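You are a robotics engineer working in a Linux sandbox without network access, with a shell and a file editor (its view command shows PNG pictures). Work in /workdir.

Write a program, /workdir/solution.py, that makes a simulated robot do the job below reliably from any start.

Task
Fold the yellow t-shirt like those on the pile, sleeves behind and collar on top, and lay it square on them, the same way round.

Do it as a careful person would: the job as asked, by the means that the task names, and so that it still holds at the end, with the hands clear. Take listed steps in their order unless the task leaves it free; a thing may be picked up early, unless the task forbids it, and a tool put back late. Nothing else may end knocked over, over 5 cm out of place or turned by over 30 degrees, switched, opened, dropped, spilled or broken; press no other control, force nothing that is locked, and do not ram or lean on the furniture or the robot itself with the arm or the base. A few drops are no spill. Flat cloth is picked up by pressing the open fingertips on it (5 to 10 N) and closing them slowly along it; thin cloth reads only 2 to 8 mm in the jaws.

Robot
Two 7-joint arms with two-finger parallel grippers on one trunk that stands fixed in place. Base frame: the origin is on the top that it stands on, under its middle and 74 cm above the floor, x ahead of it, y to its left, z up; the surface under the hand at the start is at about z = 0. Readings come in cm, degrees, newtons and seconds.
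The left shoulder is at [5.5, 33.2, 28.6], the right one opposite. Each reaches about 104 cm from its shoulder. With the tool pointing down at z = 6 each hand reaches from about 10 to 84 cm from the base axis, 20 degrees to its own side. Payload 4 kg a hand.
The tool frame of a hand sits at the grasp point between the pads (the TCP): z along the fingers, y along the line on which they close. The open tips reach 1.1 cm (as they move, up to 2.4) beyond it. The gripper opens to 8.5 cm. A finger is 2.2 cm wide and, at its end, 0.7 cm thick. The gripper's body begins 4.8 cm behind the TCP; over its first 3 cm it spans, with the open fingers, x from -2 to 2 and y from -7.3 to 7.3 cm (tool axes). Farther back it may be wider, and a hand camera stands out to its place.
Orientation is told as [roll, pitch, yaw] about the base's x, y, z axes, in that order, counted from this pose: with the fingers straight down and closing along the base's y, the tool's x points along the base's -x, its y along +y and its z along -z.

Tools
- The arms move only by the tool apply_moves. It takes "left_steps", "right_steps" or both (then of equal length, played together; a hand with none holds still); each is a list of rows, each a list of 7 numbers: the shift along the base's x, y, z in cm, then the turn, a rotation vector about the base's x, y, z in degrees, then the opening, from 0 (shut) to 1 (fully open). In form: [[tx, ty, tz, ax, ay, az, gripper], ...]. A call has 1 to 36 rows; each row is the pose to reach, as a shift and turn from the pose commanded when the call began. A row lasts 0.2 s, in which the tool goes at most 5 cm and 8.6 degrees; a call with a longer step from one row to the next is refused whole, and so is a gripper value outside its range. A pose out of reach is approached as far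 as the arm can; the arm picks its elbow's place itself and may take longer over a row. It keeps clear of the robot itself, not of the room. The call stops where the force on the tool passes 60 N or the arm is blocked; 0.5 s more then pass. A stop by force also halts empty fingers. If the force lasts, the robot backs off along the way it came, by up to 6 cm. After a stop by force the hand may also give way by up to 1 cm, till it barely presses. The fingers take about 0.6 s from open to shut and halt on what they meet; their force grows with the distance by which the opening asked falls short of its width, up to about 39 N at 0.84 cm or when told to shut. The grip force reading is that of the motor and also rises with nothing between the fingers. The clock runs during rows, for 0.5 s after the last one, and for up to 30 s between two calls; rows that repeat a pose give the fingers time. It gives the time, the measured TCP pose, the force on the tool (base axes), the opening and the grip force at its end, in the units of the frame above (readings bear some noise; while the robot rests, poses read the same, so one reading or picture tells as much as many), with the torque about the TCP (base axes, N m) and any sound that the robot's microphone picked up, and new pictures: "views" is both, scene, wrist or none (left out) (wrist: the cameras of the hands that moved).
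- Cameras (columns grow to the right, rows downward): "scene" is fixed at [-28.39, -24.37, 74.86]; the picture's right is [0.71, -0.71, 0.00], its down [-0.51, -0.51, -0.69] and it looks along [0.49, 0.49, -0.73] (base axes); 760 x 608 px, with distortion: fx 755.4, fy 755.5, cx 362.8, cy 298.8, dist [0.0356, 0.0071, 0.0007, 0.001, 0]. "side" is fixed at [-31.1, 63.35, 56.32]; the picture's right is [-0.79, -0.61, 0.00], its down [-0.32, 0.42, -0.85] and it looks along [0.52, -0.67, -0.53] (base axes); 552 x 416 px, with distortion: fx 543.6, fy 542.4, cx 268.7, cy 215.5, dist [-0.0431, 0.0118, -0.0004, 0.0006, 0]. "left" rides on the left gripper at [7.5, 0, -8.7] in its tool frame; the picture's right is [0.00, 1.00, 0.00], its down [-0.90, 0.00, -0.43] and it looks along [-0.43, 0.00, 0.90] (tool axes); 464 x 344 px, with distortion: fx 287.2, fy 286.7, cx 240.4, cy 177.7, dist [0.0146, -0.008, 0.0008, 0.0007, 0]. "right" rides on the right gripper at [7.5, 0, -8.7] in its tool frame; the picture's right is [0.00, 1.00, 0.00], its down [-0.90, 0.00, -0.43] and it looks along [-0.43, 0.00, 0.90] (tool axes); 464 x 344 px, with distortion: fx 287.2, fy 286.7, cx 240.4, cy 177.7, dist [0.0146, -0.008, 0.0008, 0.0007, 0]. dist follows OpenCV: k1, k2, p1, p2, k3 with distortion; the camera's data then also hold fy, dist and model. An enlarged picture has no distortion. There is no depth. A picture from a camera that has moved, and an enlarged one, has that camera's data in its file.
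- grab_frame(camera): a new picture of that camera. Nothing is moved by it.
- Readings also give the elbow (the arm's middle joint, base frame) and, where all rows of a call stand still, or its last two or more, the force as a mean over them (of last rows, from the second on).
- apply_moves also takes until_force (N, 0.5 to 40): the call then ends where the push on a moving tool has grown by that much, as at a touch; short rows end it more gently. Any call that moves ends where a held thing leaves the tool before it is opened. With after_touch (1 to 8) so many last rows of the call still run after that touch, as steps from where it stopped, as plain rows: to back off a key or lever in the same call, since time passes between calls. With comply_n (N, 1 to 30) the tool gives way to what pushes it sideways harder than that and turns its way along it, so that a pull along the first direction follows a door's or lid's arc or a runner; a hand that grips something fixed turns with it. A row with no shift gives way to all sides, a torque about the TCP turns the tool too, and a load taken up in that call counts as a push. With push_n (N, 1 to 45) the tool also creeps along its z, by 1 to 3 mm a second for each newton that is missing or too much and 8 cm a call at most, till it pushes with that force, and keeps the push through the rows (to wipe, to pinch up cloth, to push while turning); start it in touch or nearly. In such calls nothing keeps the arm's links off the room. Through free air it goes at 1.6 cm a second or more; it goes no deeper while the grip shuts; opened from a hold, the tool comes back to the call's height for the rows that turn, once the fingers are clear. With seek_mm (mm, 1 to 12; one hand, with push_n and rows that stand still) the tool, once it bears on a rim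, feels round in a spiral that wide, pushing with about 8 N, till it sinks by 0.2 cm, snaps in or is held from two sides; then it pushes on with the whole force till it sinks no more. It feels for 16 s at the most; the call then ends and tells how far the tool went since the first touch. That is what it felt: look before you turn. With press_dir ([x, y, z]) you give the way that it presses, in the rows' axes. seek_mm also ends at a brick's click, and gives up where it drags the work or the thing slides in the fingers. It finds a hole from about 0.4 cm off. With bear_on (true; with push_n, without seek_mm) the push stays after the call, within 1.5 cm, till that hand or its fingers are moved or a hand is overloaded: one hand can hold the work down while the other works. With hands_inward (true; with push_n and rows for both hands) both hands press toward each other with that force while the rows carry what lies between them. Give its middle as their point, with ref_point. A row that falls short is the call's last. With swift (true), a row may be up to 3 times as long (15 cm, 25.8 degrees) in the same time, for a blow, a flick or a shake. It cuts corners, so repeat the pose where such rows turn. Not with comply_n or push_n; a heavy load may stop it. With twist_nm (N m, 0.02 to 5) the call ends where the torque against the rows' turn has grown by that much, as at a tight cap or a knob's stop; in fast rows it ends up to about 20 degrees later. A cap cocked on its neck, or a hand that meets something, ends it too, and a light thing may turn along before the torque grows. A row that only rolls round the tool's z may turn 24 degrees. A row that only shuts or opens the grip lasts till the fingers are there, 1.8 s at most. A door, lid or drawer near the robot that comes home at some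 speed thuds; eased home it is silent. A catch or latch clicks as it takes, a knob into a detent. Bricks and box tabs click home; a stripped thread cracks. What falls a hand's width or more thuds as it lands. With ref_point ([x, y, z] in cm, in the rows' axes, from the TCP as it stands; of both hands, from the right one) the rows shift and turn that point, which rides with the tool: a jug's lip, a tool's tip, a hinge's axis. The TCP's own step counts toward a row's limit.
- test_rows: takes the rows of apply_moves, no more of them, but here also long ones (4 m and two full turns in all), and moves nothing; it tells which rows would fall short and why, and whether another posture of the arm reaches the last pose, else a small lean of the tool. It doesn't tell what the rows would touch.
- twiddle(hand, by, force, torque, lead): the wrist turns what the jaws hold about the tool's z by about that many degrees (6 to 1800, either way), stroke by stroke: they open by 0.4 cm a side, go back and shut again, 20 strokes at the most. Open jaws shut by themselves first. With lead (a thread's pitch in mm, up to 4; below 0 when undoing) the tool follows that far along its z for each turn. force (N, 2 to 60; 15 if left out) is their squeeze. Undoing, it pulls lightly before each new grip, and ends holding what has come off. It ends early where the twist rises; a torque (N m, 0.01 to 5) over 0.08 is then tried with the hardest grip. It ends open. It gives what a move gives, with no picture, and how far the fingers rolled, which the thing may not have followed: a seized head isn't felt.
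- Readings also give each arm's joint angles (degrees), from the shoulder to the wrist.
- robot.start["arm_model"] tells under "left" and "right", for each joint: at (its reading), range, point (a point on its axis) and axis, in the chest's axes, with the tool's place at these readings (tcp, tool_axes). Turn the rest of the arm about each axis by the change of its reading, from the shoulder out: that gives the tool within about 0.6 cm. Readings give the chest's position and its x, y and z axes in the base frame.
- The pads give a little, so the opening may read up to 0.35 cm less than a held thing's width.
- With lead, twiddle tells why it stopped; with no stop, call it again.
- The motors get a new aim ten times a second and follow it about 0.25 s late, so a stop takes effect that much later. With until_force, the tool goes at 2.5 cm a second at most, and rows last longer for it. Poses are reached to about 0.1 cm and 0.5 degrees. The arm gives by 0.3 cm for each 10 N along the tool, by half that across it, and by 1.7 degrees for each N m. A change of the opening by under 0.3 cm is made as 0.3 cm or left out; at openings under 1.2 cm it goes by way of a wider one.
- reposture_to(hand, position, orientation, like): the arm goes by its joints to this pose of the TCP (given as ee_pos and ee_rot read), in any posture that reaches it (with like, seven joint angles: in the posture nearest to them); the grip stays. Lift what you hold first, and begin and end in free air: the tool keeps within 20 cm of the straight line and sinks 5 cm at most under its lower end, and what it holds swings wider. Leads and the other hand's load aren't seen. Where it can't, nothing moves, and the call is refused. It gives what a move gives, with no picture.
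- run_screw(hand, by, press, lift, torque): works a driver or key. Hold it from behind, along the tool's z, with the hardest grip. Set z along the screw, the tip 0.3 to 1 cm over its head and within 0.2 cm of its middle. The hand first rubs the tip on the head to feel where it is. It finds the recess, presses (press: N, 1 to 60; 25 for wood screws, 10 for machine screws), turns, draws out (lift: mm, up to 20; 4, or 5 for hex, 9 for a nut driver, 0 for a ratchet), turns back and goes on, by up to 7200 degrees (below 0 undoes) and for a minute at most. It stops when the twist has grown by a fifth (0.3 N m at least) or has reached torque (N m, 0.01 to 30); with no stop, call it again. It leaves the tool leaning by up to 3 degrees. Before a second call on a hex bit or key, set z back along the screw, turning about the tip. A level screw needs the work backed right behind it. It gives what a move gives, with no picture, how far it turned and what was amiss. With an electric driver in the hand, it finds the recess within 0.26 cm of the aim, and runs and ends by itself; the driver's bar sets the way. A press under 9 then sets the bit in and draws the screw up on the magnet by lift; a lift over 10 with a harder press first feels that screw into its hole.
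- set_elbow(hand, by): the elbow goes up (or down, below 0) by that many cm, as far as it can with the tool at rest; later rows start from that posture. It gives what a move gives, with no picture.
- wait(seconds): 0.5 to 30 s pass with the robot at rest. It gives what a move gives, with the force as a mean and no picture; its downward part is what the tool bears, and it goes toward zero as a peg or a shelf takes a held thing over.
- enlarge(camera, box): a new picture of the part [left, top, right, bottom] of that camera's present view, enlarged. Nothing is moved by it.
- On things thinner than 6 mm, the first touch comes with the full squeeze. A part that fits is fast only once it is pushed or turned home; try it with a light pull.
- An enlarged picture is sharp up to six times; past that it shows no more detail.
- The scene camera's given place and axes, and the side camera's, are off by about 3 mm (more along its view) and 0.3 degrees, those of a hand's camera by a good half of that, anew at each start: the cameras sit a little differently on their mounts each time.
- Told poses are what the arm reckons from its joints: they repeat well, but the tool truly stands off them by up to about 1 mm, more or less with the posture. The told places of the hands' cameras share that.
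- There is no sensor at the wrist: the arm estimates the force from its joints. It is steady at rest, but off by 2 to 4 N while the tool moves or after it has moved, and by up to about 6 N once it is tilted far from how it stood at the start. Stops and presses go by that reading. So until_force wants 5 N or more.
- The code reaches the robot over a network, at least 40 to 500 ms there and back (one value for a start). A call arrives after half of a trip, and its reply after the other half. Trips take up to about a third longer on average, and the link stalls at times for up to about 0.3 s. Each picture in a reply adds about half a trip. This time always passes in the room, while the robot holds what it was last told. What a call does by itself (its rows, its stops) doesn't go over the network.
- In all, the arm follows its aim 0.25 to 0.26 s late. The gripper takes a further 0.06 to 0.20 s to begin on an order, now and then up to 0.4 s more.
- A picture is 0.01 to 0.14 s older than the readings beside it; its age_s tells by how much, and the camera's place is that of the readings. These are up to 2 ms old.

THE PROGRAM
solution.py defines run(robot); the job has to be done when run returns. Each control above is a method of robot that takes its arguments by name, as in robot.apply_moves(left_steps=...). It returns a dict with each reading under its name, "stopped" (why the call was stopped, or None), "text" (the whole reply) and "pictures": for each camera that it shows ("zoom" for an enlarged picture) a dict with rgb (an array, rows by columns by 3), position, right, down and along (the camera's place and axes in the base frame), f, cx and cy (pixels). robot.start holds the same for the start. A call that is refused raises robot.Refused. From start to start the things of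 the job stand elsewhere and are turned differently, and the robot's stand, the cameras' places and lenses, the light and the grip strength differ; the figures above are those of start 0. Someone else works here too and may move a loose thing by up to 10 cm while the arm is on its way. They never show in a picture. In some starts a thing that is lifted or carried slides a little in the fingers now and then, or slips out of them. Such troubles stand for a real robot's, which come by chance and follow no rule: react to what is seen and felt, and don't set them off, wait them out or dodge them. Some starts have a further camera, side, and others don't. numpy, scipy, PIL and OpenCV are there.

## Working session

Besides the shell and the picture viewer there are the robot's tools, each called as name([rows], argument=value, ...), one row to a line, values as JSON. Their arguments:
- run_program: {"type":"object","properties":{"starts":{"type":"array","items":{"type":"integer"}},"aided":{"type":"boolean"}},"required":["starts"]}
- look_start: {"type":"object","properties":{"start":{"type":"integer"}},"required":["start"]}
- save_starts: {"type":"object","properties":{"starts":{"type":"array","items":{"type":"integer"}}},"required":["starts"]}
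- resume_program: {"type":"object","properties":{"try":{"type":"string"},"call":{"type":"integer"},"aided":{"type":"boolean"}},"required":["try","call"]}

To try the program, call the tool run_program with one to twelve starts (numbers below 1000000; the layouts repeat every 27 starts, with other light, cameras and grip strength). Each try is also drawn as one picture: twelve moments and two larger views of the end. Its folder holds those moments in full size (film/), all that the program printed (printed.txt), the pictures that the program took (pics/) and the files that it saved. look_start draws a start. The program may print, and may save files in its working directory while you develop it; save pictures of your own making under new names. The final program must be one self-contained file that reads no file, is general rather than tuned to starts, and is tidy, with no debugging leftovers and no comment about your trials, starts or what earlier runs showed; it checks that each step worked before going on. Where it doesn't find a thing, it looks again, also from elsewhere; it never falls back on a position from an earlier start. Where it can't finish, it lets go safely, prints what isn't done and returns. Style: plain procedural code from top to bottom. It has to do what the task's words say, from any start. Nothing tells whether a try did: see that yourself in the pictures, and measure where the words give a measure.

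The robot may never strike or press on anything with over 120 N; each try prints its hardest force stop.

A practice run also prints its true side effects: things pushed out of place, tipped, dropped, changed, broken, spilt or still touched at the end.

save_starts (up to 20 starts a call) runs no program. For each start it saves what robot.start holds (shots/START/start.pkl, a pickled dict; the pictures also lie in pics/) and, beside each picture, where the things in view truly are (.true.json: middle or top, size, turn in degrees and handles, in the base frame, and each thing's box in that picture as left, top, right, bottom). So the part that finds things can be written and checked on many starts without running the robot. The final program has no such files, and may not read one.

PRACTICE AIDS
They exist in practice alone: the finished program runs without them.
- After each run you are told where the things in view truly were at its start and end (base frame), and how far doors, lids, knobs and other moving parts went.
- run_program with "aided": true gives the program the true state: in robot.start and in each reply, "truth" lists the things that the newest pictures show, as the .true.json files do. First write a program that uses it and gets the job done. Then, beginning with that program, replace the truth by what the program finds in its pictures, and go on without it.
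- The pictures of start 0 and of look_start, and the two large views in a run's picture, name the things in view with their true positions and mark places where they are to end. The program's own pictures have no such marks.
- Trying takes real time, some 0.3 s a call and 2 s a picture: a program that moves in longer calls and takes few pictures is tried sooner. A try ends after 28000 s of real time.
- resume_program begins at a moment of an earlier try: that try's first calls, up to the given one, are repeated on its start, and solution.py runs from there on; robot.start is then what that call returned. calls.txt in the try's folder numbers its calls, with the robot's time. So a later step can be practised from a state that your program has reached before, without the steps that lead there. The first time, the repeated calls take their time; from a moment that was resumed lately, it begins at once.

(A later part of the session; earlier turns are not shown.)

```bash
cd /workdir; wc -l dev/*.py; cat dev/build.py; cat dev/arm.py
```

```text
   135 dev/acts.py
   562 dev/arm.py
    35 dev/base0.py
   124 dev/base1.py
     8 dev/brief.py
    11 dev/build.py
    27 dev/common.py
    24 dev/fake.py
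   409 dev/job.py
    35 dev/kin.py
    18 dev/looks.py
    20 dev/mont.py
    38 dev/note.py
   304 dev/plans.py
    29 dev/res.py
   265 dev/see.py
    21 dev/states.py
    21 dev/story.py
    11 dev/t1.py
    19 dev/t2.py
    43 dev/t3.py
    15 dev/t4.py
    19 dev/t5.py
    38 dev/t6.py
    16 dev/t7.py
    36 dev/t8.py
     2 dev/walls.py
  2285 total
# python dev/build.py [final] : joins the parts into solution.py
import sys,re
final='final' in sys.argv; out=''
for name in ('arm','see','plans','job'):
    t=open(f'/workdir/dev/{name}.py').read()
    t=re.sub(r'^from (arm|see|plans) import \*\n+','',t)
    t=t.replace("exec(open('/workdir/dev/note.py').read())  # DEBUG\n",'' if final else '\n\n'+open('/workdir/dev/note.py').read())
    out+=t.rstrip()+'\n\n\n'
if final: out=out.replace('#FINAL ','')
if final: out=''.join(l for l in out.splitlines(True) if '# DEBUG' not in l and not l.strip().startswith('note('))
open('/workdir/solution.py','w').write(out.rstrip()+'\n'); compile(out,'solution','exec'); print(len(out.splitlines()),'lines')
import re

import numpy as np
import cv2
from scipy import ndimage, sparse
from scipy.spatial import cKDTree
from scipy.spatial.transform import Rotation

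HANDS = ("left", "right")
OTHER = {"left": "right", "right": "left"}
DOWN = np.diag([-1.0, 1.0, -1.0])      # tool axes at roll = pitch = yaw = 0
UP = np.array([0.0, 0.0, 1.0])
CROSS = np.cross(np.eye(3), np.eye(3)[:, None]).reshape(3, 9)        # makes a vector into its cross-product matrix
AJAR = 0.37                            # opening of empty hands, and before a pinch
HOVER = 9.0                            # fingertip height for moves with empty hands
CEILING = 92.0                         # the arms stay about as low as the robot's head
NEVER = 1e3                            # cost of what cannot be done
SWEEP = np.array([1, 1, 0.7, 0.8, 0.4, 0.5, 0.25])        # how much of the arm each joint swings

# Balls that cover an arm: (share of the link, radius) and (place in the tool frame, radius).
UPPER_ARM = np.array([(0.0, 7.0), (0.25, 5.5), (0.5, 5.0), (0.75, 5.5), (1.0, 7.0)])
FOREARM = np.array([(0.28, 5.0), (0.52, 4.2), (0.76, 4.5), (1.0, 5.8)])
GRIPPER = np.array([(0, 0, -23, 4.5), (3.5, 2, -16, 4.2), (3.5, -2, -16, 4.2), (0, 0, -12, 4.3), (7.5, 0, -9, 3.2),
                    (0, 3, -6, 3.2), (0, -3, -6, 3.2), (0, 0, -1, 2.5)])
RADII = np.r_[UPPER_ARM[:, 1], FOREARM[:, 1], GRIPPER[:, 3]]
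# Balls that cover the trunk: foot, plate, mast and head.
TRUNK = np.array([(0, 0, 3, 6.0)] + [(x, 0, 10, 3.8) for x in (-10, -5, 0, 4)]
                 + [(-16 * k / 18, 0, 10 + 60 * k / 18, 2.8) for k in range(19)] + [(-14, 0, 80, 8.0)])

now = {"missed": []}                   # the robot, its last reply, what it was last told and postures that it didn't get to
room = {}                              # the robot's posts, the wall, the table top and the pile


class Trouble(Exception):
    """A step that could not be done."""


# ---------------------------------------------------------------- geometry

def unit(v):
    return v / np.maximum(np.linalg.norm(v, axis=-1, keepdims=True), 1e-9)


def heading(v):
    return np.degrees(np.arctan2(v[..., 1], v[..., 0]))


def toward(angle):
    return np.stack([np.cos(np.radians(angle)), np.sin(np.radians(angle))], -1)


def across(way):
    """The direction to the left of a level one."""
    return np.stack([-way[..., 1], way[..., 0]], -1)


def wrapped(angle):
    return (angle + 180) % 360 - 180


def at_height(xy, z):
    xy = np.asarray(xy, float)
    return np.concatenate([xy, np.broadcast_to(z, xy.shape[:-1])[..., None]], -1)


def turn(axis, degrees):
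    """Rotation matrices about unit axes; both may be arrays."""
    k = (axis @ CROSS).reshape(axis.shape + (3,))
    a = np.radians(degrees)[..., None, None]
    return np.eye(3) + np.sin(a) * k + (1 - np.cos(a)) * (k @ k)


def finer(path, parts):
    """A path, along the first axis, with each step cut into parts."""
    shares = (np.arange(parts) / parts).reshape((1, -1) + (1,) * (path.ndim - 1))
    return np.concatenate([(path[:-1, None] + shares * np.diff(path, axis=0)[:, None]).reshape((-1,) + path.shape[1:]), path[-1:]])


def off_pile(points):
    """How far places lie from the pile's edge; below 0 on it."""
    pile = room["pile"]
    beyond = np.abs((np.asarray(points) - pile["middle"]) @ np.stack([pile["way"], across(pile["way"])], 1)) - pile["size"] / 2 - 0.1
    return np.linalg.norm(np.maximum(beyond, 0), axis=-1) + np.minimum(beyond.max(-1), 0)


def tip_length(opening):
    """How far the fingertips reach beyond the TCP."""
    return np.interp(opening, [0, 0.4, 0.5, 0.6, 0.8, 1], [2.35, 2.27, 2.2, 2.08, 1.7, 1.1])


# ---------------------------------------------------------------- arm model

def read_arms(start):
    chest = np.array(start["chest position"])
    for hand in HANDS:
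        model = {key: np.array(value, float) for key, value in start["arm_model"][hand].items()}
        model["point"] += chest
        model["tcp"] += chest
        model["axis"] = unit(model["axis"])
        model["tool_axes"] = Rotation.from_matrix(model["tool_axes"].T).as_matrix()
        now[hand] = {"model": model, "opening": 1.0, "aim": None}
        points, axes, _, _ = forward(hand, np.zeros(7))
        model["sign"] = np.sign(axes.sum(1))
        model["shoulder"] = np.r_[points[0, :2], points[1, 2]]
        model["column"] = np.array([(*points[0, :2], z, 5.3) for z in (3, 9, 15, 21)])
        model["plain"] = plain_postures(hand)
    room["posts"] = np.r_[TRUNK, now["left"]["model"]["column"], now["right"]["model"]["column"]]


def forward(hand, joints):
    """Joint places, joint axes, TCP and tool axes for an array of postures."""
    model = now[hand]["model"]
    frame = np.broadcast_to(np.eye(3), joints.shape[:-1] + (3, 3))
    shift, points, axes = 0, [], []
    for i in range(7):
        points.append(frame @ model["point"][i] + shift)
        axes.append(frame @ model["axis"][i])
        frame = frame @ turn(model["axis"][i], joints[..., i] - model["at"][i])
        shift = points[-1] - frame @ model["point"][i]
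    return np.stack(points, -2), np.stack(axes, -2), frame @ model["tcp"] + shift, frame @ model["tool_axes"]


def inverse(hand, joints, tcp, tool, rounds):
    """Move postures to TCP poses with the least joint motion, as the arm does; also gives what is left."""
    low, high = now[hand]["model"]["range"].T
    for k in range(rounds + 1):
        points, axes, here, frame = forward(hand, joints)
        twist = np.cross(frame, tool, axis=-2).sum(-1) / 2
        miss = np.concatenate([tcp - here, 30 * twist], -1)
        if k == rounds:
            return joints, np.linalg.norm(tcp - here, axis=-1) + 10 * np.linalg.norm(tool - frame, axis=(-1, -2))
        rates = np.concatenate([np.cross(axes, here[..., None, :] - points), 30 * axes], -1)
        step = np.degrees(rates @ np.linalg.solve(np.swapaxes(rates, -1, -2) @ rates + 4 * np.eye(6), miss[..., None]))[..., 0]
        joints = np.clip(joints + step / np.maximum(1, np.abs(step).max(-1, keepdims=True) / 25), low, high)


def postures_for(hand, tcp, tool, swing):
    """Elbow-up postures for TCP poses, with the elbow swung sideways by about `swing`; the arm never turns through its outer side."""
    model = now[hand]["model"]
    inward = heading(-model["shoulder"])
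    way = inward + wrapped(heading(tcp - 31 * tool[..., 2] - model["shoulder"]) - inward)
    first, roll = np.clip(way + swing / 2, -155, 155), wrapped(way - heading(tool[..., 1]) - 90)
    seed = np.stack(np.broadcast_arrays(first, 30, way - first - 0.2 * swing, 95, 0.3 * swing, 55, roll), -1)
    return inverse(hand, seed * model["sign"], tcp, tool, 12)


def plain_postures(hand):
    """A net of postures round the shoulder, with the elbow up and the fingers down."""
    shoulder = now[hand]["model"]["shoulder"]
    way, out, z, roll = (a.ravel() for a in np.meshgrid(heading(-shoulder) + np.arange(-175, 176, 14), [22, 31, 43, 57], [15, 28, 42], [-90, 90]))
    joints, miss = postures_for(hand, at_height(shoulder[:2] + out[:, None] * toward(way), z), turn(UP, way + roll) @ DOWN, 0 * way)
    return joints[strain(hand, joints, miss) < 3]


def balls(hand, joints):
    points, _, tcp, tool = forward(hand, joints)
    shoulder, elbow, wrist = (points[..., i, None, :] for i in (1, 3, 5))
    return np.concatenate([shoulder + (elbow - shoulder) * UPPER_ARM[:, :1], elbow + (wrist - elbow) * FOREARM[:, :1],
                           tcp[..., None, :] + GRIPPER[:, :3] @ np.swapaxes(tool, -1, -2)], -2)


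def gap(centres, radii, others, other_radii):
    """Least distance between two sets of balls."""
    centres, others = centres.astype(np.float32), others.astype(np.float32)
    apart = -2 * centres @ np.swapaxes(others, -1, -2).copy()
    apart += (centres ** 2).sum(-1)[..., :, None] + 0.01
    apart += (others ** 2).sum(-1)[..., None, :]
    np.sqrt(apart, out=apart)
    apart -= (radii[:, None] + other_radii).astype(np.float32)
    return apart.reshape(apart.shape[:-2] + (-1,)).min(-1).astype(float)


def clearance(hand, body):
    """Distance of an arm's balls from the walls, the table, the ceiling, the trunk and both arms' columns."""
    fixed = np.r_[TRUNK, now[OTHER[hand]]["model"]["column"]]
    own = np.r_[now[hand]["model"]["column"], [(*now[hand]["model"]["shoulder"], 6.5)]]
    least = np.minimum(gap(body, RADII, fixed[:, :3], fixed[:, 3]), gap(body[..., 8:, :], RADII[8:], own[:, :3], own[:, 3]) - 2)
    least = np.minimum(least, gap(body[..., 10:, :], RADII[10:], body[..., 1:3, :], RADII[1:3]) - 1)
    least = np.minimum(least, np.minimum((body[..., :-1, 2] - RADII[:-1]).min(-1) + 1, CEILING - (body[..., 2] + RADII).max(-1)))
    normals, distances = room["walls"]
    return np.minimum(least, (distances - 2 - body[..., :2] @ normals.T - RADII[:, None]).min((-1, -2)))


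def crowding(distance):
    return np.where(distance < 0, NEVER - distance, np.maximum(4 - distance, 0) ** 2 / 4 + 4 * np.maximum(2 - distance, 0))


def strain(hand, joints, miss):
    """The cost of postures that miss their pose, are near a joint's end or are twisted."""
    low, high = now[hand]["model"]["range"].T
    margin = np.minimum(joints - low, high - joints).min(-1)
    twist = (np.maximum(np.abs(joints[..., [2, 4]]) - 60, 0) ** 2).sum(-1) / 1000
    return np.where((miss > 1) | (margin < 3), NEVER + miss, np.maximum(20 - margin, 0) ** 2 / 100 + twist)


def posture_cost(hand, joints, miss, body):
    return strain(hand, joints, miss) + crowding(clearance(hand, body))


def joints_now(hand):
    return np.array(now["reply"][hand + "_joint angles"], float)


# ---------------------------------------------------------------- planning of grips

def leaning(lean, yaw):
    """Tool axes with the fingers slanted toward the vector `lean`, by its length in degrees."""
    return turn(unit(np.cross(at_height(lean, 0), UP)), np.linalg.norm(lean, axis=-1)) @ turn(UP, yaw) @ DOWN


def grip_ways(hand, grip, partner, limit):
    """Ways for one hand to carry out a grip, leaning as it needs to: costs, first postures, tool axes and balls along its path."""
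    if limit < 0:
        return None
    spin = np.broadcast_to(grip.get("spin", 0), len(grip["path"]))
    skews = np.array([0, -15, 15, -30, 30] if grip["fussy"] > 30 else [0, -30, 30, -60, 60, 90], float)
    skew, swing = (a.reshape(-1, 1) for a in np.meshgrid(np.r_[skews, skews + 180], [0, -50, 50]))
    yaw = grip["closing"] - 90 + skew
    cost = grip["fussy"] * np.sin(np.radians(skew)) ** 2 + (swing / 80) ** 2
    changes = np.r_[[(0, 0)], 12 * toward(np.arange(0, 360, 60)), 24 * toward(np.arange(30, 360, 60))]
    trail = []
    for k, tip in enumerate(grip["path"]):
        if k == 0 or grip.get("press"):        # both fingertips stay at one height
            lean = toward(yaw + spin[k]) * np.array([0, -10, 10, -20, 20, -30, 30])[:, None]
        else:
            lean = lean + changes
            cost = cost + (changes ** 2).sum(1) / 2000
        tool = leaning(lean, yaw + spin[k])
        tcp = tip - tip_length(0) * tool[..., 2]
        joints, miss = postures_for(hand, tcp, tool, swing) if k == 0 else inverse(hand, joints, tcp, tool, 3)
        body = balls(hand, joints)
        cost = cost + posture_cost(hand, joints, miss, body) / 2 + (lean ** 2).sum(-1) / (2500 if k else 300)
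        guess = 0
        if partner is not None:
            beside = partner["path"][k] + np.array([8, 16, 24, 32])[:, None] * UP
            guess = np.maximum(6 - gap(body, RADII, beside, 4.5), 0) ** 2 / 12
        alive = np.flatnonzero(cost.min(1) < cost.min() + 15)
        pick = alive[:, None], (cost + guess)[alive].argmin(1)[:, None]
        cost, lean, joints, yaw = cost[pick], lean[pick], joints[pick], yaw[alive]
        trail = [[part[alive] for part in step] for step in trail] + [[joints, tool[pick]]]
        if cost.min() > limit:
            return None
    joints, tools = (np.concatenate(part, 1) for part in zip(*trail))
    tip = at_height(grip["path"][0][:2], HOVER + 0.7 * grip["path"][0][2])
    above, miss = inverse(hand, joints[:, 0], tip - tip_length(0) * tools[:, 0, :, 2], tools[:, 0], 4)
    bodies = balls(hand, np.concatenate([above[None], finer(joints.swapaxes(0, 1), 3)]).swapaxes(0, 1))
    cost = cost[:, 0] + strain(hand, above, miss) + crowding(clearance(hand, bodies).min(1)) + np.abs(above - joints_now(hand)).max(1) / 300
    for missed in now["missed"]:
        cost += 15 * (np.abs(above - missed).max(1) < 20)
    return cost, above, tools, bodies


def path_cost(paths):
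    """The cost of fingers that pass close by the pile, and of cloth between two hands that brushes a post."""
    tips = finer(paths.swapaxes(0, 1), 3)
    low = tips[tips[..., 2] < room["pile"]["top"] - 0.8]
    cost = crowding(off_pile(low[:, :2]).min(initial=99) - 2) + crowding(off_pile(tips[0, tips[0, :, 2] < 2, :2]).min(initial=99) - 3.2)
    if len(paths) == 2:
        cloth = np.linspace(tips[:, 0], tips[:, 1], 9)
        cloth = np.r_[cloth.reshape(-1, 3), at_height(cloth[2:-2, tips[..., 2].min(1) > 12, :2], 9).reshape(-1, 3)]
        cost += crowding(gap(cloth, np.zeros(len(cloth)), room["posts"][:, :3], room["posts"][:, 3]) + 0.5)
    return cost


def paths_of(grips):
    return np.array([grip["path"] for grip in grips])


def plan_grips(grips, limit=NEVER / 2):
    """Share one or two grips out among the hands; gives the cost and each hand's grip, first posture and tool axes."""
    best, toll = (limit, None), path_cost(paths_of(grips))
    for order in (HANDS, HANDS[::-1]):
        ways = []
        for hand, grip, partner in zip(order, grips, grips[::-1] if len(grips) == 2 else [None]):
            ways.append(grip_ways(hand, grip, partner, best[0] - toll - sum(way[0].min() for way in ways)))
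< truncated lines 316-333 >
...m, or None."""
    other = balls(OTHER[hand], other_joints)

    def spare(joints):
        body = balls(hand, joints)
        return np.minimum(np.minimum(clearance(hand, body), gap(body, RADII, other, RADII) - margin), 3 * (body[..., -1, 2] - HOVER - 1))

    def spare_between(firsts, seconds):
        counts = (np.abs((seconds - firsts) * SWEEP).max(1) / 5).astype(int) + 3
        starts, link = np.cumsum(counts) - counts, np.repeat(np.arange(len(counts)), counts)
        shares = (np.arange(len(link)) - starts[link]) / (counts[link] - 1)
        return np.minimum.reduceat(spare(firsts[link] + shares[:, None] * (seconds - firsts)[link]), starts)

    ends = np.stack([start, goal])
    least = spare(ends)
    if np.abs(goal - start).max() < 3:
        return []
    if least[1] < -1:
        return None
    if spare_between(ends[:1], ends[1:])[0] > min(least.min(), 4) - 0.5:
        return [goal]
    _, _, tcp, tool = forward(hand, ends)
    shifts = np.array([at_height(far * toward(way), rise) for way in range(0, 360, 45) for far, rise in ((8, 0), (10, 10), (22, 6))])
    aside, miss = inverse(hand, np.repeat(ends[:, None], len(shifts), 1), tcp[:, None] + shifts, tool[:, None], 6)
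    plain = now[hand]["model"]["plain"]
    nodes = np.r_[aside[strain(hand, aside, miss) < 4 + strain(hand, ends, 0)[:, None]], plain[np.abs(plain[:, 0] - ends[:, 0].mean()) < np.ptp(ends[:, 0]) / 2 + 70]]
    nodes = np.r_[ends, nodes[spare(nodes) > min(least.min(), 1.5)]]
    lengths = np.linalg.norm((nodes[:, None] - nodes) * SWEEP, axis=-1)
    is_plain = np.isin(nodes[:, 0], plain[:, 0])
    linked = lengths.argsort(1).argsort(1) < 7
    linked |= (lengths + NEVER * ~is_plain).argsort(1).argsort(1) < np.where(np.arange(len(nodes)) < 2, 40, 5)[:, None]
    linked[0, 1] = True
    firsts, seconds = np.nonzero(np.triu(linked | linked.T, 1))
    spares = np.full(lengths.shape, -NEVER)
    spares[firsts, seconds] = spares[seconds, firsts] = spare_between(nodes[firsts], nodes[seconds])
    tolls = np.where(spares > min(least.min() - 0.5, 1), (lengths + 3) * (1 + np.maximum(5 - spares, 0) ** 2 / 4), 0)
    effort, before = sparse.csgraph.dijkstra(tolls, False, 1, return_predecessors=True)
    if np.isinf(effort[0]):
        return None
    route = [0]
    while route[-1] != 1:
        route.append(before[route[-1]])
    stops = []
    while len(route) > 1:              # cut the corners where that brings the arm no nearer to anything
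        enough = np.minimum(np.minimum.accumulate(spares[route[:-1], route[1:]]), 4.5) - 0.3
        route = route[np.flatnonzero(spare_between(nodes[[route[0]] * len(enough)], nodes[route[1:]]) > enough)[-1] + 1:]
        stops.append(nodes[route[0]])
    return stops


def hop_to(hand, goal, retries=1):
    """Go straight to a posture by the joints, in hops that keep the tool near a straight line; tells whether the arm got there."""
    path = np.linspace(joints_now(hand), goal, 9)
    _, _, tcp, tool = forward(hand, path)
    bow = np.linalg.norm(tcp - np.linspace(tcp[0], tcp[-1], 9), axis=1).max()
    if bow > 13 or tcp[:, 2].min() < tcp[[0, -1], 2].min() - 3 or np.abs((goal - path[0]) * SWEEP).max() > 80:
        return hop_to(hand, path[4]) and hop_to(hand, goal)
    angles = Rotation.from_matrix(tool[-1] @ DOWN).as_euler("xyz", degrees=True)
    try:
        now["reply"] = now["robot"].reposture_to(hand=hand, position=tcp[-1].tolist(), orientation=angles.tolist(), like=goal.tolist())
    except now["robot"].Refused:
        note('REFUSED', [], hand, path[0].round(), goal.round(), joints_now(OTHER[hand]).round(), traceback.format_exc()[-260:].split(chr(10))[-2])
        return retries > 0 and hop_to(hand, path[4], 0) and hop_to(hand, goal, 0)
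    now[hand]["aim"] = None
    astray = np.linalg.norm(balls(hand, joints_now(hand)) - balls(hand, goal), axis=1).max()
    note('hop', [hand], hand, goal.round().astype(int).tolist(), *(['ASTRAY', round(astray), joints_now(hand).round()] if astray > 3 else []))
    if now["reply"]["stopped"]:
        raise Trouble("the arm was stopped on its way")
    return astray < 6


def rest_postures(hand):
    """The present posture and plain ones with room round them, the nearest first."""
    joints = now[hand]["model"]["plain"]
    joints = joints[clearance(hand, balls(hand, joints)) > 3]
    return np.r_[[joints_now(hand)], joints[np.argsort(np.abs(joints - joints_now(hand)) @ SWEEP)]]


def out_of_the_way(hand, bodies, spare=6.0):
    """The nearest rest posture that keeps the spare distance, or most of it, from the other arm's balls."""
    rests = rest_postures(hand)
    return rests[np.minimum(gap(balls(hand, rests)[:, None], RADII, bodies, RADII).min(1), spare).argmax()]


def take_postures(goals):
    """Bring the empty hands to the given postures, one after the other; an arm in the way draws back first. Tells whether it could."""
    tries = 0
    for margin, drawn_back in ((2, 0), (2, 1), (2, 2), (0, 0), (0, 1), (0, 2)):
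        for first, second in (HANDS, HANDS[::-1]) * (tries < 2):
            legs = [(hand, goals.get(hand, joints_now(hand))) for hand in (first, second)]
            for hand in (second, first)[:drawn_back]:
                sweep = balls(OTHER[hand], np.linspace(joints_now(OTHER[hand]), dict(legs)[OTHER[hand]], 6))
                legs.insert(0, (hand, out_of_the_way(hand, sweep, 10)))
            joints, stops = {hand: joints_now(hand) for hand in HANDS}, []
            for hand, goal in legs:
                route = find_route(hand, joints[hand], goal, joints[OTHER[hand]], margin)
                if route is None:
                    break
                joints[hand] = goal
                stops += [(hand, stop) for stop in route]
            else:
                if all(hop_to(hand, stop) for hand, stop in stops):
                    return True
                tries += 1
    now["missed"] += goals.values()
    note('NO WAY', [], {h: (joints_now(h).round().tolist(), g.round().tolist()) for h, g in goals.items()})
    return False


def aim_now(hand):
    """The pose that the hand was last told, or where it stands if it did not get there."""
    reply = now["reply"]
    return now[hand]["aim"] or (np.array(reply[hand + "_ee_pos"]),
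                                Rotation.from_euler("xyz", reply[hand + "_ee_rot"], degrees=True).as_matrix() @ DOWN)


def rows_for(hand, goals):
    """Goals (TCP, tool axes, opening) as rows of a call."""
    origin, frame = aim_now(hand)
    return [np.r_[tcp - origin, Rotation.from_matrix(tool @ frame.T).as_rotvec(degrees=True), opening].tolist() for tcp, tool, opening in goals]


def shortfall(legs):
    """By how much the robot says that the hands would miss one of their goals."""
    text = now["robot"].test_rows(**{hand + "_steps": rows_for(hand, leg) for hand, leg in legs.items()})["text"]
    note('test', [], text[:200])
    return max([float(miss) for miss in re.findall(r"short by ([\d.]+) cm", text)], default=5 * ("short" in text))


def move(legs, speed=4.0, **options):
    """Move hands through lists of goals, in step with each other; tells whether they arrived."""
    last = {hand: (*aim_now(hand), now[hand]["opening"]) for hand in legs}
    steps = {hand: [] for hand in legs}
    for goals in zip(*legs.values()):
        goals = dict(zip(legs, goals))
        turns = {hand: Rotation.from_matrix(goals[hand][1] @ last[hand][1].T).as_rotvec() for hand in legs}
        count = max(max(np.linalg.norm(goals[hand][0] - last[hand][0]) / speed, np.linalg.norm(turns[hand]) / 0.14) for hand in legs)
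        for hand, (tcp, tool, opening) in last.items():
            steps[hand] += [(tcp + (goals[hand][0] - tcp) * share, Rotation.from_rotvec(turns[hand] * share).as_matrix() @ tool,
                             opening + (goals[hand][2] - opening) * share) for share in np.linspace(0, 1, int(count) + 2)[1:]]
        last = goals
    if len(steps[hand]) > 36:
        half = len(legs[hand]) // 2
        return all(move({hand: leg[part] for hand, leg in legs.items()}, speed, **options) for part in (np.s_[:half], np.s_[half:]))
    reply = now["reply"] = now["robot"].apply_moves(**{hand + "_steps": rows_for(hand, steps[hand]) for hand in legs}, **options)
    arrived = not reply["stopped"] and all(np.linalg.norm(last[hand][0] - reply[hand + "_ee_pos"]) < 1.2 for hand in legs)
    for hand in legs:
        now[hand].update(opening=last[hand][2], aim=last[hand][:2] if arrived else None)
    note('move', list(legs), arrived)
    return arrived


def set_fingers(hands, opening):
    move({hand: [(*aim_now(hand), opening)] for hand in hands})


def low_edge(tool, opening):
    """How far the lowest edge of a slanted hand's fingertips lies below their middle."""
    return 0.9 * abs(tool[2, 0]) + (0.7 + 4.25 * opening) * abs(tool[2, 1])


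def fingertips_at(tip, tool, opening):
    """The goal of a move that puts the lowest edge of the fingertips at the height of `tip`."""
    return np.asarray(tip) - tip_length(opening) * tool[:, 2] + low_edge(tool, opening) * UP, tool, opening


# ---------------------------------------------------------------- cameras

def project(picture, points):
    """Pixels and depths of points in the base frame."""
    offset = np.asarray(points, float) - picture["position"]
    depth = offset @ picture["along"]
    x, y = (offset @ picture[axis] / np.maximum(depth, 1e-6) for axis in ("right", "down"))
    square = x * x + y * y
    k1, k2, p1, p2, k3 = picture.get("dist", np.zeros(5))
    scale = 1 + square * (k1 + square * (k2 + square * k3))
    x, y = x * scale + 2 * p1 * x * y + p2 * (square + 2 * x * x), y * scale + p1 * (square + 2 * y * y) + 2 * p2 * x * y
    pixels = np.stack([picture["f"] * x + picture["cx"], picture.get("fy", picture["f"]) * y + picture["cy"]], -1)
    return np.where(((square < 2) & (depth > 0))[..., None], pixels, -10), depth


def sight_gap(eye, targets, centres, radii):
    """How far the lines from an eye to the targets pass from some balls."""
    rays = targets - eye[..., None, :]
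    lengths = np.linalg.norm(rays, axis=-1)[..., None]
    offsets = centres - eye[..., None, :]
    along = unit(rays) @ np.swapaxes(offsets, -1, -2)
    nearest = np.clip(along, 0, lengths)
    return (np.sqrt(np.maximum((offsets ** 2).sum(-1)[..., None, :] - 2 * nearest * along + nearest ** 2, 0)) - radii).min(-1)


def camera_mount(hand):
    """Place and axes (right, down, along) of a hand's camera in its tool frame."""
    start = now["robot"].start
    picture = start["pictures"][hand]
    tool = Rotation.from_euler("xyz", start[hand + "_ee_rot"], degrees=True).as_matrix() @ DOWN
    axes = np.array([picture[name] for name in ("right", "down", "along")]).T
    return tool.T @ (np.array(picture["position"]) - start[hand + "_ee_pos"]), tool.T @ axes


def in_frame(picture, pixels, opening):
    """Which pixels lie inside a picture and, for a hand's camera, clear of the fingers with their opening."""
    height, width = picture["rgb"].shape[:2]
    column, row = pixels[..., 0], pixels[..., 1]
    lowest = 0.99 if opening is None else np.where(np.abs(column - picture["cx"]) < 70 * (opening > 0.9), 0.85, 0.6)
    return (column > 4) & (column < width - 4) & (row > 4) & (row < lowest * height)


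def plan_look(hand, targets, distance, upright, used):
    """A few unlike ways for a hand's camera to see the targets well, each with its cost, hand, posture and eye point."""
    place, axes = camera_mount(hand)
    picture = now["robot"].start["pictures"][hand]
    slants = [(0, 0)] + [(tilt, way) for tilt in (12, 24, 36, 48) for way in range(0, 360, 45)]
    tilt, way, roll, far = np.array([(*slant, roll, far) for slant in slants for roll in range(0, 360, 30) for far in (1, 1.15, 1.3)], float).T
    camera = turn(at_height(toward(way), 0), tilt) @ turn(UP, roll) @ DOWN
    eye = targets.mean(0) - (distance * far)[:, None] * unit(camera @ [0, -0.2, 1])
    tool = camera @ axes.T
    joints, miss = postures_for(hand, eye - tool @ place, tool, 0 * tilt)
    body = balls(hand, joints)
    local = (targets - eye[:, None]) @ camera
    seen = in_frame(picture, picture["f"] * local[..., :2] / np.maximum(local[..., 2:], 1) + (picture["cx"], picture["cy"]), 1)
    seen &= (sight_gap(eye, targets, room["posts"][:, :3], room["posts"][:, 3]) > 0) & (sight_gap(eye, targets, body[:, :9], RADII[:9]) > 0)
    cost = (posture_cost(hand, joints, miss, body) + 80 * (1 - seen.mean(1)) + upright * (tilt / 18) ** 2 + 3 * (far - 1)
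            + np.abs(joints - joints_now(hand)).max(1) / 150)
    for missed in now["missed"]:
        cost += 15 * (np.abs(joints - missed).max(1) < 20)
    for earlier in used:
        cost += np.maximum(18 - np.linalg.norm((eye - earlier["position"])[:, :2], axis=1), 0)
    picks = []
    for i in np.argsort(cost)[:200]:
        if cost[i] < NEVER and len(picks) < 5 and all(np.abs(joints[i] - joints[k])[:6].max() > 25 for k in picks):
            picks.append(i)
    return [(cost[i], hand, joints[i], eye[i]) for i in picks]


def look_at(targets, distance, upright=1.0, used=()):
    """A list with a hand camera's picture of the targets, taken away from the used pictures; empty if no hand gets there."""
    plans = [plan for hand in HANDS for plan in plan_look(hand, targets, distance, upright, used)]
    for cost, hand, joints, eye in sorted(plans, key=lambda plan: plan[0]):
        other = OTHER[hand]
        rests = rest_postures(other)
        bodies = balls(other, rests)
        spare = np.minimum(sight_gap(eye, targets, bodies, RADII).min(1), gap(bodies, RADII, balls(hand, joints), RADII) - 3)
        pick = np.minimum(spare, 3).argmax()
        if take_postures({hand: joints, other: rests[pick]} if pick else {hand: joints}):
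            note('look', [], hand, round(cost, 1))
            set_fingers([hand], 1)
            picture = seen_by(hand, now["robot"].grab_frame(camera=hand))
            set_fingers([hand], AJAR)
            return [picture]
        note('no way to look', [], hand, round(cost, 1))
    return []


def seen_by(camera, reply):
    """A camera's picture, with a mask of the pixels that the robot itself doesn't cover."""
    picture = dict(reply["pictures"][camera])
    rows, columns = np.indices(picture["rgb"].shape[:2])
    clear = in_frame(picture, np.stack([columns, rows], -1), now[camera]["opening"] if camera in HANDS else None).astype(np.uint8)
    parts = [room["posts"]]
    for hand in HANDS:
        body = np.c_[balls(hand, joints_now(hand)), RADII][:9 if hand == camera else None]
        parts += [body, (body[1:] + body[:-1]) / 2]
    parts = np.concatenate(parts)
    for pixel, depth, radius in zip(*project(picture, parts[:, :3]), parts[:, 3]):
        if depth > radius + 3 and tuple(pixel) != (-10, -10):
            cv2.circle(clear, tuple(pixel.astype(int).tolist()), int(picture["f"] * (radius + 0.5) / (depth - radius / 2)), 0, -1)
    picture["clear"] = clear
    return picture
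exec(open('/workdir/dev/note.py').read())  # DEBUG
```

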